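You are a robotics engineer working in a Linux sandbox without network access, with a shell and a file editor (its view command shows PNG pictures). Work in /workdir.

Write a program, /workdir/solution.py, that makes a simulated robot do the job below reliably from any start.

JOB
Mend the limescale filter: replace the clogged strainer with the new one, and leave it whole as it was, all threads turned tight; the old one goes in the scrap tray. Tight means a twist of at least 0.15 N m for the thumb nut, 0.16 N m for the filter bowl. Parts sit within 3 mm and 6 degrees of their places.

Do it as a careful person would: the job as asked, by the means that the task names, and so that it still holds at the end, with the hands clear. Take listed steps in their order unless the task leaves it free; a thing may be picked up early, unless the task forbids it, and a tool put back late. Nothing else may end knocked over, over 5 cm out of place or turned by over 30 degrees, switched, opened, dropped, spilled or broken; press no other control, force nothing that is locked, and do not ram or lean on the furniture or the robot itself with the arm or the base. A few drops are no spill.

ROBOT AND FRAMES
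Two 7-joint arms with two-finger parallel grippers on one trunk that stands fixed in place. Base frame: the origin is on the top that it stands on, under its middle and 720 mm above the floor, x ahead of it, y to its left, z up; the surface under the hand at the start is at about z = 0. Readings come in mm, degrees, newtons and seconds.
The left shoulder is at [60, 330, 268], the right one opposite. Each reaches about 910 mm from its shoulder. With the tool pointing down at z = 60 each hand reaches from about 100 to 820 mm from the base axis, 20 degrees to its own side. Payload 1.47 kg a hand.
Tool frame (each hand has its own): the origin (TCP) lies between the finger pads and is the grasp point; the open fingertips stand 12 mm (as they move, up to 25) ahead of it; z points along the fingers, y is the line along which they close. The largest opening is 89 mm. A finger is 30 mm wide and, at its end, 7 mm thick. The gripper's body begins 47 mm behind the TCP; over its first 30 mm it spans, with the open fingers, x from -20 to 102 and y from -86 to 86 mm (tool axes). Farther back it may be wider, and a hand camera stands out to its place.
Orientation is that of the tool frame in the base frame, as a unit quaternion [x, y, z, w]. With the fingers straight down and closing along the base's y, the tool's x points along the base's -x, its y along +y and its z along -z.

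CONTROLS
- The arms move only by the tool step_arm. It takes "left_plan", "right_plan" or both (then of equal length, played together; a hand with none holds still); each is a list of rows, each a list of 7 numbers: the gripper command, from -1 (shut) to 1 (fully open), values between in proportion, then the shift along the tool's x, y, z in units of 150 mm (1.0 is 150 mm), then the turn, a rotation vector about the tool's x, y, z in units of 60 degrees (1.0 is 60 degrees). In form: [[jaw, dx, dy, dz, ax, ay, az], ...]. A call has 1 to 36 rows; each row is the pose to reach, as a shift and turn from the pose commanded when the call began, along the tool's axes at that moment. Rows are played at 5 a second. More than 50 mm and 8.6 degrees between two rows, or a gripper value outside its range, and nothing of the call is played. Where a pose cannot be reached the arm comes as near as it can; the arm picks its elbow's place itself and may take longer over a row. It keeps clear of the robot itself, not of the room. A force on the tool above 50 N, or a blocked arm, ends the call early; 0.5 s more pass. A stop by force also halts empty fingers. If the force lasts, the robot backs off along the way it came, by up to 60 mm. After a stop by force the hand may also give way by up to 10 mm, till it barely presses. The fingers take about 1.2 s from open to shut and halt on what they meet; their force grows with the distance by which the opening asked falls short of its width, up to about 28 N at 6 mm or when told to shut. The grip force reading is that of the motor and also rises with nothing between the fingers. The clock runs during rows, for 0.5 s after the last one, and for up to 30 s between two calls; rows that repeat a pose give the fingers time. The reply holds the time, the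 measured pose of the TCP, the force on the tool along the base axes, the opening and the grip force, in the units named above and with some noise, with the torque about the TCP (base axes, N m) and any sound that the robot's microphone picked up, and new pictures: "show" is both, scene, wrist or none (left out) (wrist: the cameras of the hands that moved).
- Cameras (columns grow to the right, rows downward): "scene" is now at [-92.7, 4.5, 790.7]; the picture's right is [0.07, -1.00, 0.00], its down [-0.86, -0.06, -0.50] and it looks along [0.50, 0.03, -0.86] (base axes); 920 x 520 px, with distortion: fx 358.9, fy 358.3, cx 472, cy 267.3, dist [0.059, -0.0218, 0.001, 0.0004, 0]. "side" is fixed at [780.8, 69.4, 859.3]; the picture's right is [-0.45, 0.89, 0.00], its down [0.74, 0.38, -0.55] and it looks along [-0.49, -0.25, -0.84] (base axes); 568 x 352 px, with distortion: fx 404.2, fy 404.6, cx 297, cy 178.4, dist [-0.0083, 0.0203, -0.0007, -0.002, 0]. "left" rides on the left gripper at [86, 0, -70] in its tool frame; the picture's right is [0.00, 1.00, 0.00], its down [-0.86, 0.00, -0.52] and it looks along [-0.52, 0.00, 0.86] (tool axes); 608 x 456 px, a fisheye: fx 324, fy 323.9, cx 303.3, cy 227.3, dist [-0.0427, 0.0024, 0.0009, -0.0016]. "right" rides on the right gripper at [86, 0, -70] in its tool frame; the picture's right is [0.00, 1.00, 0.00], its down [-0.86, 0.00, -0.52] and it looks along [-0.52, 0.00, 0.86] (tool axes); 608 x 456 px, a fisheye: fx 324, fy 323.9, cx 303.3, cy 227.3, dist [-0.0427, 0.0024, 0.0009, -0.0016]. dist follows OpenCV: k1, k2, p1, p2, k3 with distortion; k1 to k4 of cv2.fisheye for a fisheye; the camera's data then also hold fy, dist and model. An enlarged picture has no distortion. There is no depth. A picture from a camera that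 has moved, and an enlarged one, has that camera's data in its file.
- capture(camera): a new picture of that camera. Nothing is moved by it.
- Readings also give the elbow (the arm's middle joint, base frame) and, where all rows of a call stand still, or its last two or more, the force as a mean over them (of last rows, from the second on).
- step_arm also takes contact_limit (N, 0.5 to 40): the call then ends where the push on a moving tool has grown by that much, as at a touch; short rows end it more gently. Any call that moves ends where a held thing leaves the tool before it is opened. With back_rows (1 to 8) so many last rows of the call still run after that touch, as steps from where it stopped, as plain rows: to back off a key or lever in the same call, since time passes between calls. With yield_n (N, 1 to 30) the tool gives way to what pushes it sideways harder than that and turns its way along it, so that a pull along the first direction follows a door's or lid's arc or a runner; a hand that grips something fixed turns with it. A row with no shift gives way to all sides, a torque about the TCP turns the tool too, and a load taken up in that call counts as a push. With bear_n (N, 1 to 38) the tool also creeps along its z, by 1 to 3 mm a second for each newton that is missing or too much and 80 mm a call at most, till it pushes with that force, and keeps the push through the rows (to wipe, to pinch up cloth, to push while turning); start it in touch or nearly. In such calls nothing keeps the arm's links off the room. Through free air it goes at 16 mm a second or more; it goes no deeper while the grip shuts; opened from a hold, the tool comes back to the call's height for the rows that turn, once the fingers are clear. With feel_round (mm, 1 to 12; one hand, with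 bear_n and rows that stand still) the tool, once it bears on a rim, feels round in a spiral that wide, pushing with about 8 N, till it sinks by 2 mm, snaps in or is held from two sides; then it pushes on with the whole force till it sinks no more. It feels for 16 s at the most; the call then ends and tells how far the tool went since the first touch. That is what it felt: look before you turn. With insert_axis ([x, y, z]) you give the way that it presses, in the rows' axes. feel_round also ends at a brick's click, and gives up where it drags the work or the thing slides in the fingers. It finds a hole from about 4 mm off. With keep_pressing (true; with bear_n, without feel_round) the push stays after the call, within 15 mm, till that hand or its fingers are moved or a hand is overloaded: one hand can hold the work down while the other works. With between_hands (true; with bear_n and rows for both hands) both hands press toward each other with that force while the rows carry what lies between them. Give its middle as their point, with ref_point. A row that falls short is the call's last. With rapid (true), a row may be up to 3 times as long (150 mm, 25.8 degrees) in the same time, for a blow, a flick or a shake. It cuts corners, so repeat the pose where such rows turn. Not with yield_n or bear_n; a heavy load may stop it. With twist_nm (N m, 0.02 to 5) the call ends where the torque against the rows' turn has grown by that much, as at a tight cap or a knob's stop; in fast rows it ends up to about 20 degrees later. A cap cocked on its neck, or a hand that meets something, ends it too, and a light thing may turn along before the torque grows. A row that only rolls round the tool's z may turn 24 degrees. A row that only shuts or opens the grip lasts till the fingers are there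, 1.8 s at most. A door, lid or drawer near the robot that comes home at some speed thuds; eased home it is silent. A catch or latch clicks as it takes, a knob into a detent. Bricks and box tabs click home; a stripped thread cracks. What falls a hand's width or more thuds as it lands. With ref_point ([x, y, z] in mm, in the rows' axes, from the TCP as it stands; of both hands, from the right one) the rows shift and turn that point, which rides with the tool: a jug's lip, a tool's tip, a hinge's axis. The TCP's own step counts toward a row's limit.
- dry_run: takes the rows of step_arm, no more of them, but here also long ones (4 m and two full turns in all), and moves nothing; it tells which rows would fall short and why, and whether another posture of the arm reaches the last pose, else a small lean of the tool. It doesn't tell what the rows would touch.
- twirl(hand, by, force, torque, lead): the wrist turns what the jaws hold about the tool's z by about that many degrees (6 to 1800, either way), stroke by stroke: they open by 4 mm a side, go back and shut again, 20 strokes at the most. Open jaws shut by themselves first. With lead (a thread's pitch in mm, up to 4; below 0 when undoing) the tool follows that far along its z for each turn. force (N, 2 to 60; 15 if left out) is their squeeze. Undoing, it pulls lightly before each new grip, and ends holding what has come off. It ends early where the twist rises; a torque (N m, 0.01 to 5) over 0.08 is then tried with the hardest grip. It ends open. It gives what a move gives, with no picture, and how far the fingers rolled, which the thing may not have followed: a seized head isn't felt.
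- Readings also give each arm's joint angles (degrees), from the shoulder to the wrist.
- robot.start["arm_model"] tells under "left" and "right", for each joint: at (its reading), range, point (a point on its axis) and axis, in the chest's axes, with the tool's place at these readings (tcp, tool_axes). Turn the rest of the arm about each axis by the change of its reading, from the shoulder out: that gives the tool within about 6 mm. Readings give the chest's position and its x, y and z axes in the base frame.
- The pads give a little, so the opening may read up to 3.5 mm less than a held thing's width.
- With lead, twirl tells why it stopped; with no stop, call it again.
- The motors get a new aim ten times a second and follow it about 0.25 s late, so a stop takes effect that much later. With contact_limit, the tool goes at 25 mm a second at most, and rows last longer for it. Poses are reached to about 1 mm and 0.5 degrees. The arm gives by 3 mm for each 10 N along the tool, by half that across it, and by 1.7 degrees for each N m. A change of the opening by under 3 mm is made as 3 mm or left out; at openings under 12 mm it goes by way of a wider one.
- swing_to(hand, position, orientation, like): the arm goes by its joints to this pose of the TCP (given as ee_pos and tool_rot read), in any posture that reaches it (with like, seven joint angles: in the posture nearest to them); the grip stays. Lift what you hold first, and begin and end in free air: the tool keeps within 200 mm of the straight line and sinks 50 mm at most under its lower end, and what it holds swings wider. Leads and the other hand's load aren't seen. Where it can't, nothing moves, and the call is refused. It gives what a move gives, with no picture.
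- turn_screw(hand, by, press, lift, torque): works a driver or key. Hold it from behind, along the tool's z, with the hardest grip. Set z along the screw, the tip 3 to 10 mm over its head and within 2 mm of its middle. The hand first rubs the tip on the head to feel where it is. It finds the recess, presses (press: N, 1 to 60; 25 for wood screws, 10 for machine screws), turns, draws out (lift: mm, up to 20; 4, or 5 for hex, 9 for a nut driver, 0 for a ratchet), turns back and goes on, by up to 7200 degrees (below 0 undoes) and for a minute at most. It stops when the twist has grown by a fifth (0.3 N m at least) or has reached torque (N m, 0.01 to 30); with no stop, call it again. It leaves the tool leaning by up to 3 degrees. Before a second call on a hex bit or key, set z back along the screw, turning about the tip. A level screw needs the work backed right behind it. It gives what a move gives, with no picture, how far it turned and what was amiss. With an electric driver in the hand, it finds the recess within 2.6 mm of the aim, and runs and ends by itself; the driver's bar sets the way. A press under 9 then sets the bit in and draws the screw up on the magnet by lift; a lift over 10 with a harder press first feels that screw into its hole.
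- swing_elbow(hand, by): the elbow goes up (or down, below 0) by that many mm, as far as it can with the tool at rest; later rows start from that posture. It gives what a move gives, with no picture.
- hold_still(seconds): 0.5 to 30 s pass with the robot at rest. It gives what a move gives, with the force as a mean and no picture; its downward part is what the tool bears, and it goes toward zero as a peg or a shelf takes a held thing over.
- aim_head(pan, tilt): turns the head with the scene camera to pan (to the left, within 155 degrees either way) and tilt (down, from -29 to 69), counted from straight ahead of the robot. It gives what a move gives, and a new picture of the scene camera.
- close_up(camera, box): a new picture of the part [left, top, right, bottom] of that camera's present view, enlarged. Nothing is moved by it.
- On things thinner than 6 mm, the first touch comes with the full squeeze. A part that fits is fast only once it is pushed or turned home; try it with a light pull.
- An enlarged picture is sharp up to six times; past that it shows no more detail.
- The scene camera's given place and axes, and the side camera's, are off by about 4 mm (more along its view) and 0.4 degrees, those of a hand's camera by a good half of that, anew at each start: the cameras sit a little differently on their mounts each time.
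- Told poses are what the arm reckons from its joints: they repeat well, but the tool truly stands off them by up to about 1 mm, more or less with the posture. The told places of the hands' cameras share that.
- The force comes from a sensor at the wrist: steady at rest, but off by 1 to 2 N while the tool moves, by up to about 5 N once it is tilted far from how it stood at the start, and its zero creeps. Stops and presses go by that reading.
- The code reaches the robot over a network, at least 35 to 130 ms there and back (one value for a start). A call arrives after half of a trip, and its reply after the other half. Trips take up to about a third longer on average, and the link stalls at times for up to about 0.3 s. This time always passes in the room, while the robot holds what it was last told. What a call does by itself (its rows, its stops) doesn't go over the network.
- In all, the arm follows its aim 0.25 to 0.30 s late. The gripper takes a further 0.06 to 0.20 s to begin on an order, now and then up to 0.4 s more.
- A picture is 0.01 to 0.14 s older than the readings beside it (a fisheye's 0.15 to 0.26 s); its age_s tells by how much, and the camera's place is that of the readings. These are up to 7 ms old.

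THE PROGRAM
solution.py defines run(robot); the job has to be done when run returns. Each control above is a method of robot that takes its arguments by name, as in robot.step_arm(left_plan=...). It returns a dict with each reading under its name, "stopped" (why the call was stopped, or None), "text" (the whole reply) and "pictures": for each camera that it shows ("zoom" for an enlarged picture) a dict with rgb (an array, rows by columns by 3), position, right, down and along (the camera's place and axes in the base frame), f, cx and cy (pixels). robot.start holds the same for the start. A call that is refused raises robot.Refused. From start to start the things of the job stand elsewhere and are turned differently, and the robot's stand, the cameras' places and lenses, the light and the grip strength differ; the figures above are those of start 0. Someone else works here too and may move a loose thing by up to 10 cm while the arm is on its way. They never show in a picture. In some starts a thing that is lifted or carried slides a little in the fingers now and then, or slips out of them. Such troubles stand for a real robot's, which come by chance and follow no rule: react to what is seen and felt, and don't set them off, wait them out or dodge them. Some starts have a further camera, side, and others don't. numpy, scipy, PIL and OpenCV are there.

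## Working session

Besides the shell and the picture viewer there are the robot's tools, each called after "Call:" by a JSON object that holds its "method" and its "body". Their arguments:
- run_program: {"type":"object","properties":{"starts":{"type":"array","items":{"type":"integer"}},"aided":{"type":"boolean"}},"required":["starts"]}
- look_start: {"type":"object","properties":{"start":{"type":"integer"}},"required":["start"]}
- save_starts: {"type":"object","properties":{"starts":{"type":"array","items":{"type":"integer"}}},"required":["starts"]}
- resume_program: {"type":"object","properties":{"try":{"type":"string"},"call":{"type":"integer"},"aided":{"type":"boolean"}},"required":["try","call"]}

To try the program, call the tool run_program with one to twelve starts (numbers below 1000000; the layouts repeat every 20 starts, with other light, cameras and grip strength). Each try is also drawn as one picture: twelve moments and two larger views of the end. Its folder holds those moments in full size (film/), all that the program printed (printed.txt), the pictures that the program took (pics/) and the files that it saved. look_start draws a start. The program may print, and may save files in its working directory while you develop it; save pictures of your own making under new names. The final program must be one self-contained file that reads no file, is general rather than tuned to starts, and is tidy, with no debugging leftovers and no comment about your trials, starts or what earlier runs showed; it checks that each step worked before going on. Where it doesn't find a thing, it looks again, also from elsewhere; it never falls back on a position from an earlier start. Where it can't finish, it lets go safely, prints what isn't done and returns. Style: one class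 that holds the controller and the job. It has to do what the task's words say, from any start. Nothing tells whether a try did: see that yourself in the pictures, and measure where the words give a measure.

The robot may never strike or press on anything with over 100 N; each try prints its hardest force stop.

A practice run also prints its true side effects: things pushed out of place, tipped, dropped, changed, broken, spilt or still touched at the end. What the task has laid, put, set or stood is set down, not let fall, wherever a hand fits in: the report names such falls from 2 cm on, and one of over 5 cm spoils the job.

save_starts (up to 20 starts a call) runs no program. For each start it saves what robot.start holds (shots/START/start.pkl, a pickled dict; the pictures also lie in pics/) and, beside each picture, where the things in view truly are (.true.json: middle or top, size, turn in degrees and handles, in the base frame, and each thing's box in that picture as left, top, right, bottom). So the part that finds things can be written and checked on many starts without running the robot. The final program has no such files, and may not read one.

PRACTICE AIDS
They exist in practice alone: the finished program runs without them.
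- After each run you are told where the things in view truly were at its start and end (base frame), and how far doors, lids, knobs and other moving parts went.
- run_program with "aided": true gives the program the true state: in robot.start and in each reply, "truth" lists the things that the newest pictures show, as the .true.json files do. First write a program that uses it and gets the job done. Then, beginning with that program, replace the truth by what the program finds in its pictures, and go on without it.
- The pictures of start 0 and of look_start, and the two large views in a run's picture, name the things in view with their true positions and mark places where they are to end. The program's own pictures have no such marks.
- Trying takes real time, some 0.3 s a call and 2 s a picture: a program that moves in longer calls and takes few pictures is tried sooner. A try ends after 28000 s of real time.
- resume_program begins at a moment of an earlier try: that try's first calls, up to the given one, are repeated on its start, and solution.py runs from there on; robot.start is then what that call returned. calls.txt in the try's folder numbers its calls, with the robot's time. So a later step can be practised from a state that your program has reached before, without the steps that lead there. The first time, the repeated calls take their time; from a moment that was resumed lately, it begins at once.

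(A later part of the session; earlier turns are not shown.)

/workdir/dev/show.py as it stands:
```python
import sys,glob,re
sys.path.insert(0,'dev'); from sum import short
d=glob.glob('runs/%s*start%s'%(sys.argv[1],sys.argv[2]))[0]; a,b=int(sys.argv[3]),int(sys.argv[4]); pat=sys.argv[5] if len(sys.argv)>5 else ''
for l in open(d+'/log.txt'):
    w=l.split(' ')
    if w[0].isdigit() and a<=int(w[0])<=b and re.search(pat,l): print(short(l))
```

Call:
{"method": "run_program", "body": {"starts": [144,148,150,151,152,154,155,157,146,141,149,153], "aided": true}}

```text
start 144: the program ran to its end; ended at 671 s after 424 calls; force stops 0; side effects: none; picture: runs/036_start144/film.png
truly, at the start (base frame, mm): filter head middle [365.0, -114.0, 60.0], turned -62.0 degrees; new strainer middle [205.0, 36.0, 16.0], turned -72.0 degrees; spacer disc middle [365.0, -114.0, 60.0], turned -62.0 degrees; carbon cartridge middle [365.0, -114.0, 75.0], turned -62.0 degrees; softener cartridge middle [365.0, -114.0, 97.0], turned -62.0 degrees; thumb nut middle [365.0, -114.0, 114.0], turned -62.0 degrees; filter bowl middle [365.0, -114.0, 84.0], turned -62.0 degrees; clogged strainer middle [365.0, -114.0, 45.0], turned -62.0 degrees; filter scrap tray top [491.0, -279.0, 5.0], turned -45.0 degrees; limescale filter leaflet middle [519.0, 81.0, 133.0], turned -42.0 degrees; scrap tray middle [491.0, -279.0, 13.0], turned -45.0 degrees; spares tray middle [205.0, 36.0, 8.0], turned -72.0 degrees
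truly, at the end (base frame, mm): filter head middle [365.0, -114.0, 60.0], turned -62.0 degrees; new strainer middle [366.0, -114.0, 45.0], turned -107.0 degrees; spacer disc middle [366.0, -114.0, 60.0], turned -61.0 degrees; carbon cartridge middle [366.0, -114.0, 75.0], turned -62.0 degrees; softener cartridge middle [366.0, -114.0, 97.0], turned -61.0 degrees; thumb nut middle [365.0, -114.0, 114.0], turned 115.0 degrees; filter bowl middle [365.0, -114.0, 84.0], turned 45.0 degrees; clogged strainer middle [491.0, -278.0, 16.0], turned -90.0 degrees; filter scrap tray top [491.0, -279.0, 5.0], turned -45.0 degrees; limescale filter leaflet middle [519.0, 81.0, 133.0], turned -42.0 degrees; scrap tray middle [491.0, -279.0, 13.0], turned -45.0 degrees; spares tray middle [205.0, 36.0, 8.0], turned -72.0 degrees
The filter is mended.

start 148: the program ran to its end; ended at 749 s after 475 calls; force stops 0; side effects: none; picture: runs/036_start148/film.png
truly, at the start (base frame, mm): filter head middle [231.0, 139.0, 60.0], turned -99.0 degrees; new strainer middle [261.0, 306.0, 16.0], turned -93.0 degrees; spacer disc middle [231.0, 139.0, 60.0], turned -99.0 degrees; carbon cartridge middle [231.0, 139.0, 75.0], turned -99.0 degrees; softener cartridge middle [231.0, 139.0, 97.0], turned -99.0 degrees; thumb nut middle [231.0, 139.0, 114.0], turned -99.0 degrees; filter bowl middle [231.0, 139.0, 84.0], turned -99.0 degrees; clogged strainer middle [231.0, 139.0, 45.0], turned -99.0 degrees; filter scrap tray top [274.0, -155.0, 5.0], turned -101.0 degrees; limescale filter leaflet middle [508.0, 77.0, 133.0], turned -85.0 degrees; spares tray middle [261.0, 306.0, 8.0], turned -93.0 degrees; scrap tray middle [274.0, -155.0, 13.0], turned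 -101.0 degrees
truly, at the end (base frame, mm): filter head middle [232.0, 139.0, 60.0], turned -98.0 degrees; new strainer middle [232.0, 139.0, 45.0], turned -95.0 degrees; spacer disc middle [232.0, 139.0, 60.0], turned -98.0 degrees; carbon cartridge middle [232.0, 139.0, 75.0], turned -68.0 degrees; softener cartridge middle [232.0, 139.0, 97.0], turned -99.0 degrees; thumb nut middle [232.0, 139.0, 114.0], turned 32.0 degrees; filter bowl middle [232.0, 139.0, 84.0], turned 12.0 degrees; clogged strainer middle [272.0, -154.0, 16.0], turned -128.0 degrees; filter scrap tray top [274.0, -155.0, 5.0], turned -101.0 degrees; spares tray middle [261.0, 306.0, 8.0], turned -93.0 degrees; limescale filter leaflet middle [508.0, 77.0, 133.0], turned -85.0 degrees; scrap tray middle [274.0, -155.0, 13.0], turned -101.0 degrees
Trying again: the new strainer does not go down over the rod
The filter is mended.

start 150: the program ran to its end; ended at 662 s after 408 calls; force stops 0; side effects: none; picture: runs/036_start150/film.png
truly, at the start (base frame, mm): filter head middle [295.0, -76.0, 60.0], turned -68.0 degrees; new strainer middle [176.0, 53.0, 16.0], turned -47.0 degrees; spacer disc middle [295.0, -76.0, 60.0], turned -68.0 degrees; carbon cartridge middle [295.0, -76.0, 75.0], turned -68.0 degrees; softener cartridge middle [295.0, -76.0, 97.0], turned -68.0 degrees; thumb nut middle [295.0, -76.0, 114.0], turned -68.0 degrees; filter bowl middle [295.0, -76.0, 84.0], turned -68.0 degrees; clogged strainer middle [295.0, -76.0, 45.0], turned -68.0 degrees; filter scrap tray top [488.0, -267.0, 5.0], turned -45.0 degrees; limescale filter leaflet middle [508.0, 72.0, 133.0], turned -50.0 degrees; scrap tray middle [488.0, -267.0,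 13.0], turned -45.0 degrees; spares tray middle [176.0, 53.0, 8.0], turned -47.0 degrees
truly, at the end (base frame, mm): filter head middle [294.0, -76.0, 60.0], turned -67.0 degrees; new strainer middle [294.0, -76.0, 45.0], turned -73.0 degrees; spacer disc middle [294.0, -75.0, 60.0], turned -67.0 degrees; carbon cartridge middle [294.0, -76.0, 75.0], turned -67.0 degrees; softener cartridge middle [295.0, -76.0, 97.0], turned -66.0 degrees; thumb nut middle [294.0, -76.0, 114.0], turned 108.0 degrees; filter bowl middle [294.0, -76.0, 84.0], turned 35.0 degrees; clogged strainer middle [488.0, -267.0, 16.0], turned -106.0 degrees; filter scrap tray top [488.0, -267.0, 5.0], turned -45.0 degrees; limescale filter leaflet middle [508.0, 72.0, 133.0], turned -50.0 degrees; spares tray middle [176.0, 53.0, 8.0], turned -47.0 degrees; scrap tray middle [488.0, -267.0, 13.0], turned -45.0 degrees
The filter is mended.

start 151: the program ran to its end; ended at 656 s after 416 calls; force stops 0; side effects: none; picture: runs/036_start151/film.png
truly, at the start (base frame, mm): filter head middle [313.0, -90.0, 60.0], turned -56.0 degrees; new strainer middle [203.0, 18.0, 16.0], turned -53.0 degrees; spacer disc middle [313.0, -90.0, 60.0], turned -56.0 degrees; carbon cartridge middle [313.0, -90.0, 75.0], turned -56.0 degrees; softener cartridge middle [313.0, -90.0, 97.0], turned -56.0 degrees; thumb nut middle [313.0, -90.0, 114.0], turned -56.0 degrees; filter bowl middle [313.0, -90.0, 84.0], turned -56.0 degrees; clogged strainer middle [313.0, -90.0, 45.0], turned -56.0 degrees; filter scrap tray top [517.0, -272.0, 5.0], turned -41.0 degrees; limescale filter leaflet middle [522.0, 65.0, 133.0], turned -40.0 degrees; scrap tray middle [517.0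, -272.0, 13.0], turned -41.0 degrees; spares tray middle [203.0, 18.0, 8.0], turned -53.0 degrees
truly, at the end (base frame, mm): filter head middle [313.0, -90.0, 60.0], turned -56.0 degrees; new strainer middle [314.0, -90.0, 45.0], turned -76.0 degrees; spacer disc middle [313.0, -90.0, 60.0], turned -165.0 degrees; carbon cartridge middle [313.0, -90.0, 75.0], turned -56.0 degrees; softener cartridge middle [313.0, -90.0, 97.0], turned -56.0 degrees; thumb nut middle [313.0, -90.0, 114.0], turned 19.0 degrees; filter bowl middle [313.0, -90.0, 84.0], turned 53.0 degrees; clogged strainer middle [517.0, -273.0, 16.0], turned -92.0 degrees; filter scrap tray top [517.0, -272.0, 5.0], turned -41.0 degrees; spares tray middle [203.0, 18.0, 8.0], turned -53.0 degrees; limescale filter leaflet middle [522.0, 65.0, 133.0], turned -40.0 degrees; scrap tray middle [517.0, -272.0, 13.0], turned -41.0 degrees
The filter is mended.

start 152: the program ran to its end; ended at 656 s after 448 calls; force stops 0; side effects: none; picture: runs/036_start152/film.png
truly, at the start (base frame, mm): filter head middle [381.0, -80.0, 60.0], turned -69.0 degrees; new strainer middle [177.0, 67.0, 16.0], turned -44.0 degrees; spacer disc middle [381.0, -80.0, 60.0], turned -69.0 degrees; carbon cartridge middle [381.0, -80.0, 75.0], turned -69.0 degrees; softener cartridge middle [381.0, -80.0, 97.0], turned -69.0 degrees; thumb nut middle [381.0, -80.0, 114.0], turned -69.0 degrees; filter bowl middle [381.0, -80.0, 84.0], turned -69.0 degrees; clogged strainer middle [381.0, -80.0, 45.0], turned -69.0 degrees; filter scrap tray top [498.0, -253.0, 5.0], turned -41.0 degrees; limescale filter leaflet middle [516.0, 79.0, 133.0], turned -49.0 degrees; scrap tray middle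 [498.0, -253.0, 13.0], turned -41.0 degrees; spares tray middle [177.0, 67.0, 8.0], turned -44.0 degrees
truly, at the end (base frame, mm): filter head middle [380.0, -80.0, 60.0], turned -65.0 degrees; new strainer middle [380.0, -79.0, 45.0], turned -69.0 degrees; spacer disc middle [380.0, -79.0, 60.0], turned -111.0 degrees; carbon cartridge middle [380.0, -79.0, 75.0], turned -64.0 degrees; softener cartridge middle [380.0, -79.0, 97.0], turned -65.0 degrees; thumb nut middle [380.0, -80.0, 114.0], turned 112.0 degrees; filter bowl middle [380.0, -80.0, 84.0], turned -73.0 degrees; clogged strainer middle [497.0, -251.0, 16.0], turned -97.0 degrees; filter scrap tray top [498.0, -253.0, 5.0], turned -41.0 degrees; limescale filter leaflet middle [516.0, 79.0, 133.0], turned -49.0 degrees; scrap tray middle [498.0, -253.0, 13.0], turned -41.0 degrees; spares tray middle [177.0, 67.0, 8.0], turned -44.0 degrees
Trying again: the filter bowl slipped out of the fingers
The filter is mended.

start 154: the program ran to its end; ended at 686 s after 417 calls; force stops 0; side effects: none; picture: runs/036_start154/film.png
truly, at the start (base frame, mm): filter head middle [217.0, 125.0, 60.0], turned -61.0 degrees; new strainer middle [261.0, 314.0, 16.0], turned -90.0 degrees; spacer disc middle [217.0, 125.0, 60.0], turned -61.0 degrees; carbon cartridge middle [217.0, 125.0, 75.0], turned -61.0 degrees; softener cartridge middle [217.0, 125.0, 97.0], turned -61.0 degrees; thumb nut middle [217.0, 125.0, 114.0], turned -61.0 degrees; filter bowl middle [217.0, 125.0, 84.0], turned -61.0 degrees; clogged strainer middle [217.0, 125.0, 45.0], turned -61.0 degrees; filter scrap tray top [278.0, -132.0, 5.0], turned -89.0 degrees; limescale filter leaflet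 middle [521.0, 99.0, 133.0], turned -86.0 degrees; spares tray middle [261.0, 314.0, 8.0], turned -90.0 degrees; scrap tray middle [278.0, -132.0, 13.0], turned -89.0 degrees
truly, at the end (base frame, mm): filter head middle [217.0, 125.0, 60.0], turned -62.0 degrees; new strainer middle [216.0, 126.0, 45.0], turned -93.0 degrees; spacer disc middle [217.0, 125.0, 60.0], turned -63.0 degrees; carbon cartridge middle [216.0, 125.0, 75.0], turned -63.0 degrees; softener cartridge middle [216.0, 125.0, 97.0], turned -63.0 degrees; thumb nut middle [217.0, 125.0, 114.0], turned 106.0 degrees; filter bowl middle [217.0, 125.0, 84.0], turned 49.0 degrees; clogged strainer middle [277.0, -130.0, 16.0], turned -91.0 degrees; filter scrap tray top [278.0, -132.0, 5.0], turned -89.0 degrees; spares tray middle [261.0, 314.0, 8.0], turned -90.0 degrees; limescale filter leaflet middle [521.0, 99.0, 133.0], turned -86.0 degrees; scrap tray middle [278.0, -132.0, 13.0], turned -89.0 degrees
The filter is mended.

start 155: the program ran to its end; ended at 716 s after 467 calls; force stops 0; side effects: none; picture: runs/036_start155/film.png
truly, at the start (base frame, mm): filter head middle [417.0, -71.0, 60.0], turned -74.0 degrees; new strainer middle [377.0, 204.0, 16.0], turned -88.0 degrees; spacer disc middle [417.0, -71.0, 60.0], turned -74.0 degrees; carbon cartridge middle [417.0, -71.0, 75.0], turned -74.0 degrees; softener cartridge middle [417.0, -71.0, 97.0], turned -74.0 degrees; thumb nut middle [417.0, -71.0, 114.0], turned -74.0 degrees; filter bowl middle [417.0, -71.0, 84.0], turned -74.0 degrees; clogged strainer middle [417.0, -71.0, 45.0], turned -74.0 degrees; filter scrap tray top [376.0, -242.0, 5.0], turned -86.0 degrees; limescale filter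 leaflet middle [617.0, -13.0, 133.0], turned -94.0 degrees; scrap tray middle [376.0, -242.0, 13.0], turned -86.0 degrees; spares tray middle [377.0, 204.0, 8.0], turned -88.0 degrees
truly, at the end (base frame, mm): filter head middle [417.0, -71.0, 60.0], turned -74.0 degrees; new strainer middle [416.0, -70.0, 45.0], turned -111.0 degrees; spacer disc middle [417.0, -70.0, 60.0], turned -69.0 degrees; carbon cartridge middle [417.0, -70.0, 75.0], turned -74.0 degrees; softener cartridge middle [417.0, -70.0, 97.0], turned -120.0 degrees; thumb nut middle [417.0, -71.0, 114.0], turned 148.0 degrees; filter bowl middle [417.0, -71.0, 84.0], turned 38.0 degrees; clogged strainer middle [374.0, -242.0, 16.0], turned -94.0 degrees; filter scrap tray top [376.0, -242.0, 5.0], turned -86.0 degrees; limescale filter leaflet middle [617.0, -13.0, 133.0], turned -94.0 degrees; scrap tray middle [376.0, -242.0, 13.0], turned -86.0 degrees; spares tray middle [377.0, 204.0, 8.0], turned -88.0 degrees
Trying again: the spacer disc does not go down over the rod
The filter is mended.

start 157: the program ran to its end; ended at 637 s after 403 calls; force stops 0; side effects: none; picture: runs/036_start157/film.png
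truly, at the start (base frame, mm): filter head middle [406.0, -50.0, 60.0], turned -97.0 degrees; new strainer middle [354.0, 178.0, 16.0], turned -102.0 degrees; spacer disc middle [406.0, -50.0, 60.0], turned -97.0 degrees; carbon cartridge middle [406.0, -50.0, 75.0], turned -97.0 degrees; softener cartridge middle [406.0, -50.0, 97.0], turned -97.0 degrees; thumb nut middle [406.0, -50.0, 114.0], turned -97.0 degrees; filter bowl middle [406.0, -50.0, 84.0], turned -97.0 degrees; clogged strainer middle [406.0, -50.0, 45.0], turned -97.0 degrees; filter scrap tray top [360.0, -227.0, 5.0], turned -86.0 degrees; spares tray middle [354.0, 178.0, 8.0], turned -102.0 degrees; scrap tray middle [360.0, -227.0, 13.0], turned -86.0 degrees; limescale filter leaflet middle [635.0, -20.0, 133.0], turned -91.0 degrees
truly, at the end (base frame, mm): filter head middle [405.0, -51.0, 60.0], turned -97.0 degrees; new strainer middle [405.0, -50.0, 45.0], turned -123.0 degrees; spacer disc middle [406.0, -50.0, 60.0], turned -97.0 degrees; carbon cartridge middle [406.0, -50.0, 75.0], turned -97.0 degrees; softener cartridge middle [406.0, -51.0, 97.0], turned -98.0 degrees; thumb nut middle [405.0, -51.0, 114.0], turned 118.0 degrees; filter bowl middle [405.0, -51.0, 84.0], turned 5.0 degrees; clogged strainer middle [358.0, -228.0, 16.0], turned -117.0 degrees; filter scrap tray top [360.0, -227.0, 5.0], turned -86.0 degrees; limescale filter leaflet middle [635.0, -20.0, 133.0], turned -91.0 degrees; scrap tray middle [360.0, -227.0, 13.0], turned -86.0 degrees; spares tray middle [354.0, 178.0, 8.0], turned -102.0 degrees
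The filter is mended.

start 146: the program ran to its end; ended at 613 s after 410 calls; force stops 0; side effects: none; picture: runs/036_start146/film.png
truly, at the start (base frame, mm): filter head middle [233.0, 133.0, 60.0], turned -97.0 degrees; new strainer middle [259.0, 298.0, 16.0], turned -90.0 degrees; spacer disc middle [233.0, 133.0, 60.0], turned -97.0 degrees; carbon cartridge middle [233.0, 133.0, 75.0], turned -97.0 degrees; softener cartridge middle [233.0, 133.0, 97.0], turned -97.0 degrees; thumb nut middle [233.0, 133.0, 114.0], turned -97.0 degrees; filter bowl middle [233.0, 133.0, 84.0], turned -97.0 degrees; clogged strainer middle [233.0, 133.0, 45.0], turned -97.0 degrees; filter scrap tray top [272.0, -168.0, 5.0], turned -106.0 degrees; limescale filter leaflet middle [506.0, 104.0, 133.0], turned -98.0 degrees; spares tray middle [259.0, 298.0, 8.0], turned -90.0 degrees; scrap tray middle [272.0, -168.0, 13.0], turned -106.0 degrees
truly, at the end (base frame, mm): filter head middle [233.0, 133.0, 60.0], turned -97.0 degrees; new strainer middle [233.0, 134.0, 45.0], turned -94.0 degrees; spacer disc middle [233.0, 133.0, 60.0], turned -37.0 degrees; carbon cartridge middle [232.0, 133.0, 75.0], turned -107.0 degrees; softener cartridge middle [233.0, 134.0, 97.0], turned 174.0 degrees; thumb nut middle [233.0, 133.0, 114.0], turned 83.0 degrees; filter bowl middle [233.0, 133.0, 84.0], turned 12.0 degrees; clogged strainer middle [272.0, -166.0, 16.0], turned -130.0 degrees; filter scrap tray top [272.0, -168.0, 5.0], turned -106.0 degrees; spares tray middle [259.0, 298.0, 8.0], turned -90.0 degrees; limescale filter leaflet middle [506.0, 104.0, 133.0], turned -98.0 degrees; scrap tray middle [272.0, -168.0, 13.0], turned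 -106.0 degrees
The filter is mended.

start 141: the program ran to its end; ended at 742 s after 490 calls; force stops 0; side effects: none; picture: runs/036_start141/film.png
truly, at the start (base frame, mm): filter head middle [245.0, 148.0, 60.0], turned -108.0 degrees; new strainer middle [244.0, 305.0, 16.0], turned -90.0 degrees; spacer disc middle [245.0, 148.0, 60.0], turned -108.0 degrees; carbon cartridge middle [245.0, 148.0, 75.0], turned -108.0 degrees; softener cartridge middle [245.0, 148.0, 97.0], turned -108.0 degrees; thumb nut middle [245.0, 148.0, 114.0], turned -108.0 degrees; filter bowl middle [245.0, 148.0, 84.0], turned -108.0 degrees; clogged strainer middle [245.0, 148.0, 45.0], turned -108.0 degrees; filter scrap tray top [253.0, -143.0, 5.0], turned -90.0 degrees; limescale filter leaflet middle [526.0, 110.0, 133.0], turned -90.0 degrees; spares tray middle [244.0, 305.0, 8.0], turned -90.0 degrees; scrap tray middle [253.0, -143.0, 13.0], turned -90.0 degrees
truly, at the end (base frame, mm): filter head middle [245.0, 148.0, 60.0], turned -108.0 degrees; new strainer middle [245.0, 148.0, 45.0], turned -95.0 degrees; spacer disc middle [245.0, 148.0, 60.0], turned -141.0 degrees; carbon cartridge middle [245.0, 148.0, 75.0], turned -111.0 degrees; softener cartridge middle [244.0, 148.0, 97.0], turned -52.0 degrees; thumb nut middle [245.0, 148.0, 114.0], turned 90.0 degrees; filter bowl middle [245.0, 148.0, 84.0], turned 2.0 degrees; clogged strainer middle [251.0, -140.0, 16.0], turned -132.0 degrees; filter scrap tray top [253.0, -143.0, 5.0], turned -90.0 degrees; spares tray middle [244.0, 305.0, 8.0], turned -90.0 degrees; limescale filter leaflet middle [526.0, 110.0, 133.0], turned -90.0 degrees; scrap tray middle [253.0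, -143.0, 13.0], turned -90.0 degrees
Trying again: the softener cartridge does not go down over the rod
The filter is mended.

start 149: the program ran to its end; ended at 671 s after 417 calls; force stops 0; side effects: none; picture: runs/036_start149/film.png
truly, at the start (base frame, mm): filter head middle [217.0, 132.0, 60.0], turned -128.0 degrees; new strainer middle [240.0, 322.0, 16.0], turned -95.0 degrees; spacer disc middle [217.0, 132.0, 60.0], turned -128.0 degrees; carbon cartridge middle [217.0, 132.0, 75.0], turned -128.0 degrees; softener cartridge middle [217.0, 132.0, 97.0], turned -128.0 degrees; thumb nut middle [217.0, 132.0, 114.0], turned -128.0 degrees; filter bowl middle [217.0, 132.0, 84.0], turned -128.0 degrees; clogged strainer middle [217.0, 132.0, 45.0], turned -128.0 degrees; filter scrap tray top [267.0, -125.0, 5.0], turned -90.0 degrees; limescale filter leaflet middle [507.0, 77.0, 133.0], turned -97.0 degrees; spares tray middle [240.0, 322.0, 8.0], turned -95.0 degrees; scrap tray middle [267.0, -125.0, 13.0], turned -90.0 degrees
truly, at the end (base frame, mm): filter head middle [217.0, 132.0, 60.0], turned -128.0 degrees; new strainer middle [218.0, 132.0, 45.0], turned -99.0 degrees; spacer disc middle [217.0, 132.0, 60.0], turned -129.0 degrees; carbon cartridge middle [217.0, 132.0, 75.0], turned 171.0 degrees; softener cartridge middle [217.0, 132.0, 97.0], turned -113.0 degrees; thumb nut middle [217.0, 132.0, 114.0], turned 77.0 degrees; filter bowl middle [217.0, 132.0, 84.0], turned -15.0 degrees; clogged strainer middle [267.0, -123.0, 16.0], turned -154.0 degrees; filter scrap tray top [267.0, -125.0, 5.0], turned -90.0 degrees; spares tray middle [240.0, 322.0, 8.0], turned -95.0 degrees; limescale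 filter leaflet middle [507.0, 77.0, 133.0], turned -97.0 degrees; scrap tray middle [267.0, -125.0, 13.0], turned -90.0 degrees
The filter is mended.

start 153: the program ran to its end; ended at 775 s after 507 calls; force stops 0; side effects: none; picture: runs/036_start153/film.png
truly, at the start (base frame, mm): filter head middle [215.0, 144.0, 60.0], turned -100.0 degrees; new strainer middle [297.0, 338.0, 16.0], turned -73.0 degrees; spacer disc middle [215.0, 144.0, 60.0], turned -100.0 degrees; carbon cartridge middle [215.0, 144.0, 75.0], turned -100.0 degrees; softener cartridge middle [215.0, 144.0, 97.0], turned -100.0 degrees; thumb nut middle [215.0, 144.0, 114.0], turned -100.0 degrees; filter bowl middle [215.0, 144.0, 84.0], turned -100.0 degrees; clogged strainer middle [215.0, 144.0, 45.0], turned -100.0 degrees; filter scrap tray top [328.0, -106.0, 5.0], turned -98.0 degrees; limescale filter leaflet middle [577.0, 164.0, 133.0], turned -90.0 degrees; spares tray middle [297.0, 338.0, 8.0], turned -73.0 degrees; scrap tray middle [328.0, -106.0, 13.0], turned -98.0 degrees
truly, at the end (base frame, mm): filter head middle [215.0, 144.0, 60.0], turned -100.0 degrees; new strainer middle [215.0, 144.0, 45.0], turned -73.0 degrees; spacer disc middle [216.0, 143.0, 60.0], turned -106.0 degrees; carbon cartridge middle [215.0, 144.0, 75.0], turned -92.0 degrees; softener cartridge middle [215.0, 144.0, 97.0], turned -100.0 degrees; thumb nut middle [215.0, 144.0, 114.0], turned 88.0 degrees; filter bowl middle [215.0, 144.0, 84.0], turned 7.0 degrees; clogged strainer middle [327.0, -106.0, 16.0], turned -137.0 degrees; filter scrap tray top [328.0, -106.0, 5.0], turned -98.0 degrees; spares tray middle [297.0, 338.0, 8.0], turned -73.0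 degrees; scrap tray middle [328.0, -106.0, 13.0], turned -98.0 degrees; limescale filter leaflet middle [577.0, 164.0, 133.0], turned -90.0 degrees
Trying again: the new strainer sits askew in the fingers
Trying again: the carbon cartridge sits askew in the fingers
The filter is mended.
```

```bash
cd /workdir && python dev/sum.py 036 | cut -c1-200
```

```text
== runs/036_start141
   26 CAL right [-1.2,1.3,-1.9,-0.1,-0.1,-0.] 100.07 [244.8,148.,0.] -104 | calibrate t16
   232 MOVED new strainer [245.,148.,50.,-95.,0.] [245.,148.,45.,-95.,0.] | refit new strain
   251 SLIDE spacer disc [-0.5,0.2,21.1,6.] | refit spacer dis
   254 SLIDE spacer disc [-0.5,-0.2,21.5,3.] | refit spacer dis
   255 MOVED spacer disc [245.,148.,61.,-139.,3.] [245.,148.,60.,-140.,0.] | refit spacer dis
   326 TROUBLE RuntimeError('the softener cartridge does not go down over the rod') | refit softener c
   thumb nut:0.02,0.03,0.02,0.03,0.02,0.02,0.02,0.02,0.02,0.02,0.03,0.02,0.21,0.36,0.40 filter bowl:0.26,0.28
   END  t742 head [ 245.  148. -108.] z [45.0, 60.0, 75.0, 97.0, 114.0, 84.0] yaw nut/bowl [-162, 110] old [-2.  3. 11.]
== runs/036_start144
   25 CAL right [1.4,0.1,-3.5,-0.,0.1,0.] 98.97 [365.4,-114.,0.] -64 | calibrate t12
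   234 MOVED new strainer [366.,-114.,49.,-106.,0.] [366.,-114.,45.,-107.,0.] | refit new strain
   thumb nut:0.29,0.31 filter bowl:0.28,0.27
   END  t671 head [ 365. -114.  -62.] z [45.0, 60.0, 75.0, 97.0, 114.0, 84.0] yaw nut/bowl [177, 107] old [ 0.  1. 11.]
== runs/036_start146
   26 CAL right [-1.9,1.6,0.6,0.2,-0.1,-0.] 99.73 [233.2,133.3,0.] -94 | calibrate t17
   228 MOVED new strainer [234.,134.,49.,-93.,0.] [234.,134.,45.,-95.,0.] | refit new strain
   thumb nut:0.31,0.11,0.26 filter bowl:0.25,0.30
   END  t613 head [233. 133. -97.] z [45.0, 60.0, 75.0, 97.0, 114.0, 84.0] yaw nut/bowl [-180, 109] old [ 0.  2. 11.]
== runs/036_start148
   26 CAL right [0.1,0.6,-4.5,0.2,0.,-0.] 99.74 [231.3,139.4,0.] -100 | calibrate t16
   227 SLIDE new strainer [-0.9,-0.1,23.1,-0.1] | refit new strain
   260 TROUBLE RuntimeError('the new strainer does not go down over the rod') | refit new strain
   287 MOVED new strainer [232.,139.,49.,-95.,0.] [232.,139.,45.,-95.,0.] | refit new strain
   thumb nut:0.33,0.34 filter bowl:0.02,0.02,0.02,0.03,0.03,0.02,0.25,0.28
   END  t749 head [232. 139. -98.] z [45.0, 60.0, 75.0, 97.0, 114.0, 84.0] yaw nut/bowl [130, 110] old [-2.  1. 11.]
== runs/036_start149
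   26 CAL right [-0.6,0.4,-0.3,-0.1,-0.,-0.] 99.40 [217.3,131.8,0.] -126 | calibrate t17
   63 SLIDE filter bowl [0.5,0.4,75.3,0.] | lay_aside filter
   232 MOVED new strainer [218.,132.,50.,-99.,0.] [218.,132.,45.,-99.,0.] | refit new strain
   thumb nut:0.23,0.26,0.22,0.18,0.13,0.29 filter bowl:0.26,0.29
   END  t671 head [ 217.  132. -128.] z [45.0, 60.0, 75.0, 97.0, 114.0, 84.0] yaw nut/bowl [-155, 113] old [ 0.  2. 11.]
== runs/036_start150
   25 CAL right [-1.8,-1.,1.5,-0.,-0.1,0.] 99.82 [294.7,-75.5,0.] -70 | calibrate t12
   227 MOVED new strainer [294.,-76.,49.,-72.,0.] [294.,-76.,45.,-73.,0.] | refit new strain
   thumb nut:0.25,0.25 filter bowl:0.29,0.29
   END  t662 head [294. -76. -67.] z [45.0, 60.0, 75.0, 97.0, 114.0, 84.0] yaw nut/bowl [175, 102] old [ 0.  0. 11.]
== runs/036_start151
   25 CAL right [0.5,2.7,0.,0.,0.,-0.] 99.61 [313.1,-90.5,0.] -56 | calibrate t11
   231 MOVED new strainer [314.,-90.,50.,-77.,0.] [314.,-90.,45.,-76.,0.] | refit new strain
   thumb nut:0.29,0.22,0.24,0.14,0.11,0.24 filter bowl:0.28,0.29
   END  t656 head [313. -90. -56.] z [45.0, 60.0, 75.0, 97.0, 114.0, 84.0] yaw nut/bowl [75, 109] old [ 0. -1. 11.]
== runs/036_start152
   29 CAL right [0.1,-1.2,-0.9,-0.1,0.,0.] 101.20 [380.3,-80.,0.] -70 | calibrate t11
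   135 MOVED thumb nut [380.,-79.,124.,174.,0.] [380.,-80.,121.,-165.,0.] | lay_aside thumb 
   242 MOVED new strainer [380.,-79.,50.,-74.,1.] [381.,-79.,45.,-73.,0.] | refit new strain
   389 MOVED filter bowl [321.,-245.,89.,16.,0.] [381.,-80.,90.,36.,0.] | refit filter bow
   389 TROUBLE RuntimeError('the filter bowl slipped out of the fingers') | refit filter bow
   402 MOVED filter head [381.,-80.,60.,-69.,0.] [380.,-80.,60.,-65.,0.] | refit filter bow
   thumb nut:0.27,0.31 filter bowl:0.27,0.30
   END  t656 head [380. -80. -65.] z [45.0, 60.0, 75.0, 97.0, 114.0, 84.0] yaw nut/bowl [177, -8] old [-1.  2. 11.]
== runs/036_start153
   30 CAL right [-3.2,1.8,1.4,0.2,-0.1,-0.] 99.22 [215.5,143.8,0.] -100 | calibrate t22
   261 SLIDE new strainer [-0.7,0.3,25.7,12.] | refit new strain
   263 TROUBLE RuntimeError('the new strainer sits askew in the fingers') | refit new strain
   265 SLIDE new strainer [-0.7,-0.1,26.4,-12.2] | refit new strain
   289 MOVED new strainer [215.,144.,50.,-72.,0.] [215.,144.,45.,-73.,0.] | refit new strain
   316 MOVED carbon cartridge [205.,-110.,11.,-115.,0.] [226.,-199.,11.,-115.,0.] | refit carbon car
   339 SLIDE carbon cartridge [-1.2,-0.8,20.,11.8] | refit carbon car
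   341 TROUBLE RuntimeError('the carbon cartridge sits askew in the fingers') | refit carbon car
   343 SLIDE carbon cartridge [-1.3,0.,19.2,-11.8] | refit carbon car
   SHORT refit new stra:221,222,223,224,225,226,227,228,229,230,231,232,237,238,239,240,241,242,243,244,245,246,247,248,249,250,251,252,253,254 thumb nut:0.39 filter bowl:0.29,0.29
   END  t775 head [ 215.  144. -100.] z [45.0, 60.0, 75.0, 97.0, 114.0, 84.0] yaw nut/bowl [-172, 107] old [-1.  0. 11.]
== runs/036_start154
   26 CAL right [1.,3.5,-0.8,0.,0.,-0.] 99.15 [216.5,125.4,0.] -60 | calibrate t17
   230 MOVED new strainer [217.,126.,49.,-92.,0.] [217.,126.,45.,-94.,0.] | refit new strain
   thumb nut:0.32,0.27 filter bowl:0.26,0.30
   END  t686 head [217. 125. -62.] z [45.0, 60.0, 75.0, 97.0, 114.0, 84.0] yaw nut/bowl [168, 111] old [-1.  2. 11.]
== runs/036_start155
   25 CAL right [0.1,3.9,1.3,0.1,0.,-0.] 99.91 [416.9,-70.5,0.] -74 | calibrate t11
   227 MOVED new strainer [417.,-70.,51.,-111.,0.] [417.,-70.,45.,-111.,0.] | refit new strain
   242 SLIDE spacer disc [0.1,0.1,17.8,-0.1] | refit spacer dis
   275 TROUBLE RuntimeError('the spacer disc does not go down over the rod') | refit spacer dis
   284 MOVED spacer disc [429.,-359.,7.,-110.,0.] [429.,-360.,4.,-109.,0.] | refit spacer dis
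   thumb nut:0.30,0.22,0.21,0.11,0.09,0.28 filter bowl:0.25,0.29
   END  t716 head [417. -71. -74.] z [45.0, 60.0, 75.0, 97.0, 114.0, 84.0] yaw nut/bowl [-138, 112] old [-2.  0. 11.]
== runs/036_start157
   25 CAL right [-0.9,0.,2.6,-0.,-0.1,-0.] 100.21 [405.3,-50.2,0.] -98 | calibrate t11
   227 MOVED new strainer [406.,-50.,50.,-123.,0.] [405.,-50.,45.,-123.,0.] | refit new strain
   thumb nut:0.29,0.37 filter bowl:0.30,0.31
   END  t637 head [405. -51. -97.] z [45.0, 60.0, 75.0, 97.0, 114.0, 84.0] yaw nut/bowl [-145, 102] old [-2. -1. 11.]
```

```bash
cd /workdir && python dev/show.py 036 152 384 448 | grep -v "set_jaws\| H " | cut -c1-150; echo; python dev/show.py 036 151 305 378 "screw|is_tight|lower" | cut -c1-150
```

```text
384 M grasp<take t566 [319.4,-244.9,129.7,33.,-0.1] F [0.5,0.4,0.4] Mz 0.00 g 50.4
386 M lift<take t569 [319.8,-245.,160.6,33.,-0.] F [0.5,0.,-0.6] Mz 0.00 g 35.5
387 FIT sight_held filter bowl match 0.84 [319.7,-245.,146.5] tilt [-0.,0.3] err [-1.3,-0.,-0.6]
387 FIT sight_held filter bowl match 0.86 [319.5,-245.1,146.4] tilt [0.,0.1] err [-1.5,-0.1,-0.8]
389 M travel<lower_onto_filter t572 [380.8,-79.7,265.,53.1,0.1] F [0.5,0.,0.2] Mz 0.00 g 2.9 STOP the held thing left the to
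389 MOVED filter bowl [321.,-245.,89.,16.,0.] [381.,-80.,90.,36.,0.]
389 TROUBLE RuntimeError('the filter bowl slipped out of the fingers')
391 M rise<recover t575 [380.8,-80.,264.9,53.,0.1] F [0.5,0.,0.3] Mz 0.01 g 48.
391 STEP refit filter bowl t575
393 M travel<find_in_filter t577 [380.7,-79.6,190.2,53.,0.1] F [0.4,0.1,0.1] Mz 0.00 g 48.
394 FIT find_in_filter filter bowl match 0.95 [379.9,-80.7,147.4] tilt [0.,-0.] err [-1.1,-0.7,-0.8]
397 M travel<grasp t580 [380.6,-80.5,211.7,-111.9,0.2] F [0.5,0.2,0.2] Mz 0.01 g 51.2
398 M grasp<take t583 [380.3,-80.,161.8,-111.9,0.2] F [0.6,0.1,0.3] Mz 0.01 g 51.2
400 M comes_off<unscrew t586 [380.4,-80.,161.9,-111.9,0.2] F [0.9,0.1,0.3] Mz 0.00 g 35.5 STOP the force on the tool chan
402 M screw<unscrew t586 [380.1,-80.4,161.7,-105.5,0.1] F [0.4,-0.4,0.3] Mz 0.04 g 35.5 STOP the torque grew by the amo
402 MOVED filter head [381.,-80.,60.,-69.,0.] [380.,-80.,60.,-65.,0.]
403 M screw<unscrew t588 [380.1,-80.4,161.6,-125.5,0.1] F [0.7,0.,0.3] Mz 0.01 g 35.5
404 M comes_off<unscrew t589 [380.1,-80.4,161.6,-125.4,0.1] F [0.8,0.,0.3] Mz -0.01 g 35.5 STOP the force on the tool chan
407 M regrip<unscrew t592 [380.3,-80.4,161.9,-112.2,0.1] F [0.6,0.2,0.2] Mz 0.00 g 48.3
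410 M screw<unscrew t596 [380.4,-80.4,162.9,188.3,0.1] F [0.2,0.1,-0.5] Mz 0.01 g 35.5
411 M comes_off<unscrew t597 [380.4,-80.1,167.,188.3,-0.] F [0.6,0.2,-0.6] Mz 0.00 g 35.5
412 M lift<take t602 [380.8,-80.2,260.8,188.3,-0.] F [0.6,0.2,-0.6] Mz -0.01 g 35.5
413 FIT sight_held filter bowl match 0.91 [381.1,-80.1,247.5] tilt [0.,0.1] err [0.1,-0.1,-0.7]
413 FIT sight_held filter bowl match 0.89 [381.1,-80.1,247.5] tilt [-0.,0.1] err [0.1,-0.1,-0.7]
415 M travel<lower_onto_filter t604 [380.5,-80.4,263.2,173.,0.] F [0.7,0.1,-0.5] Mz 0.01 g 35.5
416 FIT sight_axis<lower_onto_filter filter head match 0.49 [379.4,-79.2,0.] tilt [0.,0.] err [-0.6,0.8,0.]
417 FIT sight_held filter bowl match 0.91 [381.2,-80.1,249.9] tilt [-0.,-0.2] err [0.2,-0.1,-0.2]
417 FIT sight_held filter bowl match 0.91 [381.3,-80.1,249.8] tilt [-0.,0.1] err [0.3,-0.1,-0.3]
418 M lower_onto_filter<refit t606 [378.6,-78.9,257.6,173.,0.1] F [0.5,0.2,-0.5] Mz 0.01 g 35.5
419 M lower_onto_filter<refit t611 [379.8,-80.3,161.4,172.9,0.] F [0.3,-2.7,1.5] Mz 0.01 g 35.5 STOP the force on the tool chan
420 FIT sight_held filter bowl match 0.92 [380.4,-80.3,148.] tilt [-0.,0.2] err [0.4,-0.3,-0.2]
420 FIT sight_held filter bowl match 0.92 [380.2,-80.3,148.1] tilt [0.,-0.1] err [0.2,-0.3,-0.1]
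422 M screw<tighten t616 [380.,-80.5,160.,-111.8,0.2] F [2.7,-2.2,2.8] Mz 0.04 g 35.5
425 M regrip<tighten t621 [379.5,-78.9,160.2,188.3,0.1] F [0.6,0.2,0.3] Mz 0.00 g 48.3
428 M screw<tighten t625 [379.9,-80.6,159.7,-112.,0.1] F [-0.8,-3.6,3.3] Mz 0.03 g 35.2
431 M regrip<tighten t631 [379.4,-78.4,158.5,188.5,0.1] F [0.5,0.3,0.2] Mz 0.00 g 48.3
434 M screw<tighten t635 [380.,-80.6,157.2,-112.,0.2] F [0.3,-5.4,1.5] Mz 0.03 g 35.2
437 M regrip<tighten t641 [379.1,-78.4,157.3,188.6,-0.3] F [0.7,0.3,0.4] Mz 0.01 g 48.3
440 M screw<tighten t648 [380.8,-80.2,156.4,2.2,0.] F [0.9,-0.3,0.4] Mz -0.23 g 35.5 STOP the torque grew by the amo
441 M is_tight<tighten t649 [380.7,-80.3,156.4,0.2,0.] F [0.8,-0.5,0.5] Mz 0.27 g 35.5
442 M is_tight<tighten t650 [380.8,-80.3,156.3,-2.7,0.] F [0.7,-0.2,0.5] Mz 0.30 g 35.5
444 M refit<run_step t652 [380.,-79.3,190.7,-3.2,0.] F [0.7,0.3,0.2] Mz 0.00 g 48.3
446 M travel<find_in_filter t654 [380.2,-79.4,190.4,-6.5,0.] F [0.7,0.3,0.2] Mz 0.00 g 48.3
447 FIT find_in_filter filter bowl match 0.95 [380.1,-80.2,142.3] tilt [-0.,0.] err [0.1,-0.2,0.1]
448 M rise<withdraw t656 [379.7,-79.4,280.7,-6.5,0.1] F [0.8,0.4,0.2] Mz 0.00 g 48.3

306 M travel<lower_onto_filter t488 [313.,-90.2,189.5,-61.6,0.2] F [-0.4,-0.1,-0.1] Mz 0.01 g 28.8
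307 FIT sight_axis<lower_onto_filter filter head match 0.72 [313.1,-90.4,0.] tilt [0.,0.] err [0.1,-0.4,0.]
309 M lower_onto_filter<refit t491 [312.6,-90.7,154.5,-61.7,-0.2] F [-0.6,0.,-0.1] Mz 0.01 g 28.8
310 M lower_onto_filter<refit t493 [313.2,-90.8,142.,-61.7,-0.2] F [-0.3,0.2,0.7] Mz 0.01 g 28.8 STOP the force on the tool chan
313 M screw<tighten t495 [313.,-90.8,141.9,-106.8,-0.1] F [-4.9,-2.1,5.8] Mz 0.03 g 28.8
319 M screw<tighten t506 [313.2,-90.4,140.2,-106.5,-0.1] F [-1.6,-1.1,3.4] Mz 0.03 g 28.8
325 M screw<tighten t516 [313.2,-90.3,138.9,-106.7,-0.1] F [-0.4,0.2,-0.2] Mz 0.01 g 28.8
331 M screw<tighten t526 [313.2,-90.4,138.9,-106.6,-0.1] F [-1.3,-0.7,2.8] Mz 0.03 g 28.8
337 M screw<tighten t536 [313.2,-90.2,137.5,-106.7,-0.] F [-0.9,-0.5,2.5] Mz 0.02 g 28.8
343 M screw<tighten t545 [313.1,-90.3,136.1,-106.6,0.1] F [-0.1,0.9,-0.3] Mz 0.01 g 28.8
349 M screw<tighten t555 [313.1,-90.4,135.3,-106.8,-0.1] F [-0.1,-0.6,0.6] Mz 0.01 g 28.8
355 M screw<tighten t570 [313.,-90.7,134.2,-58.,0.1] F [0.,0.6,-0.3] Mz -0.02 g 28.8
356 M screw<tighten t572 [312.8,-90.7,134.,-106.5,0.1] F [-0.4,-0.1,-0.4] Mz 0.02 g 28.8
362 M screw<tighten t580 [313.4,-90.4,134.4,172.7,-0.] F [-1.,0.,0.3] Mz -0.24 g 28.8 STOP the torque grew by the amo
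363 M is_tight<tighten t581 [313.4,-90.4,134.4,170.7,-0.] F [0.7,0.3,0.] Mz 0.29 g 28.8
364 M is_tight<tighten t582 [313.2,-90.4,134.3,167.4,-0.] F [-0.2,-0.1,-0.1] Mz 0.22 g 28.8
365 M is_tight<tighten t582 [313.1,-90.4,134.3,164.4,-0.] F [-0.6,0.3,-0.2] Mz 0.24 g 28.8
366 M is_tight<tighten t583 [313.2,-90.5,134.3,161.5,-0.] F [-0.9,-1.3,1.] Mz 0.14 g 28.8
367 M is_tight<tighten t584 [313.1,-90.5,134.3,158.4,-0.] F [-0.8,-0.5,0.2] Mz 0.11 g 28.4
368 M is_tight<tighten t585 [312.9,-90.4,134.3,155.4,-0.] F [-0.4,0.1,-0.1] Mz 0.24 g 28.1
```

```bash
cd /workdir && python dev/show.py 036 148 222 236 | cut -c1-150; echo;  python dev/show.py 036 155 238 251 | cut -c1-150; echo; python dev/show.py 036 141 288 302 | cut -c1-150;
```

```text
222 M grasp<take t358 [261.9,305.5,41.8,12.5,-0.1] F [0.3,-0.2,0.] Mz 0.01 g 55.1
223 M set_jaws<shut_on t360 [261.9,305.5,41.8,12.5,-0.1] F [0.2,-0.1,0.2] Mz 0.01 g 41.
224 M lift<take t362 [261.9,306.1,72.3,12.5,-0.1] F [0.1,0.3,0.1] Mz 0.00 g 41.
224 H new strainer [0.1,0.2,26.3,-0.1]
225 FIT sight_held new strainer match 0.86 [260.8,305.9,56.9] tilt [-0.,0.2] err [-1.2,-0.1,-0.1]
225 FIT sight_held new strainer match 0.88 [260.6,305.8,56.6] tilt [0.,0.5] err [-1.4,-0.2,-0.4]
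227 M travel<lower_onto_filter t365 [231.8,139.2,190.1,10.,0.1] F [0.2,0.1,0.] Mz 0.00 g 41.
227 SLIDE new strainer [-0.9,-0.1,23.1,-0.1]
228 FIT sight_axis<lower_onto_filter filter head match 0.68 [231.8,139.3,0.] tilt [-0.,0.] err [-0.2,0.3,0.]
229 FIT sight_held new strainer match 0.83 [229.2,138.9,176.4] tilt [0.,1.5] err [-1.8,-0.1,-1.6]
229 FIT sight_held new strainer match 0.79 [231.3,139.2,178.5] tilt [-0.,-0.5] err [0.3,0.2,0.5]
230 M lower_onto_filter<refit t367 [233.9,139.3,164.,9.8,0.1] F [0.1,-0.1,-0.1] Mz 0.01 g 41.
231 M lower_onto_filter<refit t369 [234.1,140.1,153.,9.8,0.1] F [-0.6,-0.5,0.3] Mz 0.00 g 41. STOP the force on the tool chan
232 FIT sight_held new strainer match 0.82 [232.3,140.1,140.] tilt [0.,-0.5] err [-1.7,0.1,-1.]
232 FIT sight_held new strainer match 0.82 [232.2,140.1,140.] tilt [0.,-0.5] err [-1.8,0.1,-1.]
233 M lower_onto_filter<refit t370 [233.3,140.2,156.1,9.9,0.1] F [-0.1,0.4,-0.5] Mz 0.01 g 41.
234 M lower_onto_filter<refit t372 [233.6,139.5,141.5,9.8,0.1] F [0.,-0.3,0.7] Mz 0.00 g 41. STOP the force on the tool chan
235 FIT sight_held new strainer match 0.79 [232.3,139.4,129.2] tilt [0.,-0.4] err [-0.7,0.4,-0.8]
235 FIT sight_held new strainer match 0.79 [232.8,139.5,129.7] tilt [0.,-1.] err [-0.2,0.5,-0.3]
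236 M lower_onto_filter<refit t374 [234.4,139.3,144.6,9.9,0.] F [-2.3,-0.5,-0.2] Mz 0.00 g 41.

238 M set_jaws<shut_on t379 [269.9,-173.9,25.8,126.5,0.3] F [0.2,0.,0.1] Mz 0.00 g 43.2
239 M lift<take t381 [269.7,-173.3,55.3,126.5,0.2] F [0.3,-0.1,-0.5] Mz 0.00 g 43.2
239 H spacer disc [-0.8,-0.2,21.3,-0.2]
240 FIT sight_held spacer disc match 0.87 [269.6,-173.7,38.] tilt [0.,0.4] err [0.6,0.3,-0.]
240 FIT sight_held spacer disc match 0.87 [269.6,-173.8,38.] tilt [0.,0.4] err [0.6,0.2,-0.]
242 M travel<lower_onto_filter t385 [416.9,-70.1,189.8,126.4,-0.1] F [0.2,0.,-0.3] Mz 0.01 g 42.8
242 SLIDE spacer disc [0.1,0.1,17.8,-0.1]
243 FIT sight_axis<lower_onto_filter filter head match 0.81 [416.5,-70.2,0.] tilt [-0.,-0.] err [-0.5,0.8,0.]
244 FIT sight_held spacer disc match 0.90 [417.7,-71.6,174.4] tilt [0.,1.1] err [0.7,-1.6,-1.6]
244 FIT sight_held spacer disc match 0.88 [416.9,-70.3,175.9] tilt [0.,-0.3] err [-0.1,-0.3,-0.1]
245 M lower_onto_filter<refit t388 [415.4,-69.2,151.9,125.9,-0.2] F [0.3,-0.1,-0.4] Mz -0.01 g 42.8
246 M lower_onto_filter<refit t389 [416.1,-68.8,129.5,125.9,-0.2] F [0.3,-0.5,0.6] Mz 0.00 g 42.8 STOP the force on the tool chan
247 FIT sight_held spacer disc match 0.82 [416.,-69.,115.3] tilt [-0.,-1.2] err [0.,0.,-0.7]
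247 FIT sight_held spacer disc match 0.82 [416.,-68.9,115.4] tilt [0.,-1.2] err [0.,0.1,-0.6]
248 M lower_onto_filter<refit t391 [415.5,-69.2,132.1,125.9,-0.2] F [0.7,-0.3,-0.3] Mz -0.02 g 42.8
249 M lower_onto_filter<refit t392 [416.3,-69.7,129.2,125.9,-0.2] F [0.3,-0.4,-0.1] Mz 0.00 g 42.8 STOP the force on the tool chan
250 FIT sight_held spacer disc match 0.84 [416.4,-70.,115.2] tilt [0.,0.1] err [0.4,0.,0.2]
250 FIT sight_held spacer disc match 0.80 [416.3,-69.8,115.4] tilt [0.,-0.2] err [0.3,0.2,0.4]
251 M lower_onto_filter<refit t394 [416.1,-68.8,132.7,125.8,-0.2] F [2.2,-1.7,-0.2] Mz -0.01 g 42.8

288 M grasp<take t466 [349.4,225.,29.7,62.6,-0.3] F [0.4,0.4,0.6] Mz -0.01 g 57.6
289 M set_jaws<shut_on t468 [349.4,225.1,30.,62.6,-0.3] F [0.4,0.4,0.9] Mz 0.00 g 41.6
290 M lift<take t470 [349.5,225.6,59.8,62.6,-0.3] F [0.5,0.4,0.4] Mz -0.01 g 41.6
290 H softener cartridge [-0.7,-0.1,18.8,-0.3]
291 FIT sight_held softener cartridge match 0.86 [348.9,224.9,51.2] tilt [-0.,-0.] err [-0.1,-0.1,-0.8]
291 FIT sight_held softener cartridge match 0.86 [348.9,224.9,51.2] tilt [-0.,-0.] err [-0.1,-0.1,-0.8]
293 M travel<lower_onto_filter t474 [244.3,147.9,190.,69.,-0.1] F [0.5,0.5,0.3] Mz -0.01 g 41.6
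294 FIT sight_axis<lower_onto_filter filter head match 0.78 [244.7,148.3,0.] tilt [-0.,-0.] err [-0.3,0.3,0.]
295 FIT sight_held softener cartridge match 0.83 [243.8,147.5,182.1] tilt [0.,-0.1] err [-0.2,-0.5,0.1]
295 FIT sight_held softener cartridge match 0.82 [243.8,147.5,182.] tilt [-0.,-0.1] err [-0.2,-0.5,-0.]
296 M lower_onto_filter<refit t476 [244.9,147.8,157.4,68.9,0.3] F [0.5,0.5,0.3] Mz 0.00 g 41.6
297 M lower_onto_filter<refit t478 [244.9,148.6,136.9,69.,-0.1] F [0.5,-0.5,0.4] Mz 0.00 g 41.6 STOP the force on the tool chan
298 FIT sight_held softener cartridge match 0.85 [244.8,148.7,129.2] tilt [0.,0.4] err [-0.2,0.7,0.2]
298 FIT sight_held softener cartridge match 0.86 [244.7,148.6,129.] tilt [-0.,0.5] err [-0.3,0.6,0.]
299 M lower_onto_filter<refit t480 [244.1,148.3,140.2,69.,0.] F [0.6,0.4,0.1] Mz 0.00 g 41.6
300 M lower_onto_filter<refit t481 [244.3,148.1,136.8,69.,0.] F [0.6,0.2,0.2] Mz 0.00 g 41.6 STOP the force on the tool chan
301 FIT sight_held softener cartridge match 0.83 [244.2,147.6,129.2] tilt [-0.,0.1] err [0.2,-0.4,0.2]
301 FIT sight_held softener cartridge match 0.83 [244.2,147.6,129.2] tilt [0.,0.2] err [0.2,-0.4,0.2]
302 M lower_onto_filter<refit t482 [245.7,149.4,140.1,69.,0.] F [0.7,0.5,0.2] Mz 0.00 g 41.6
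```

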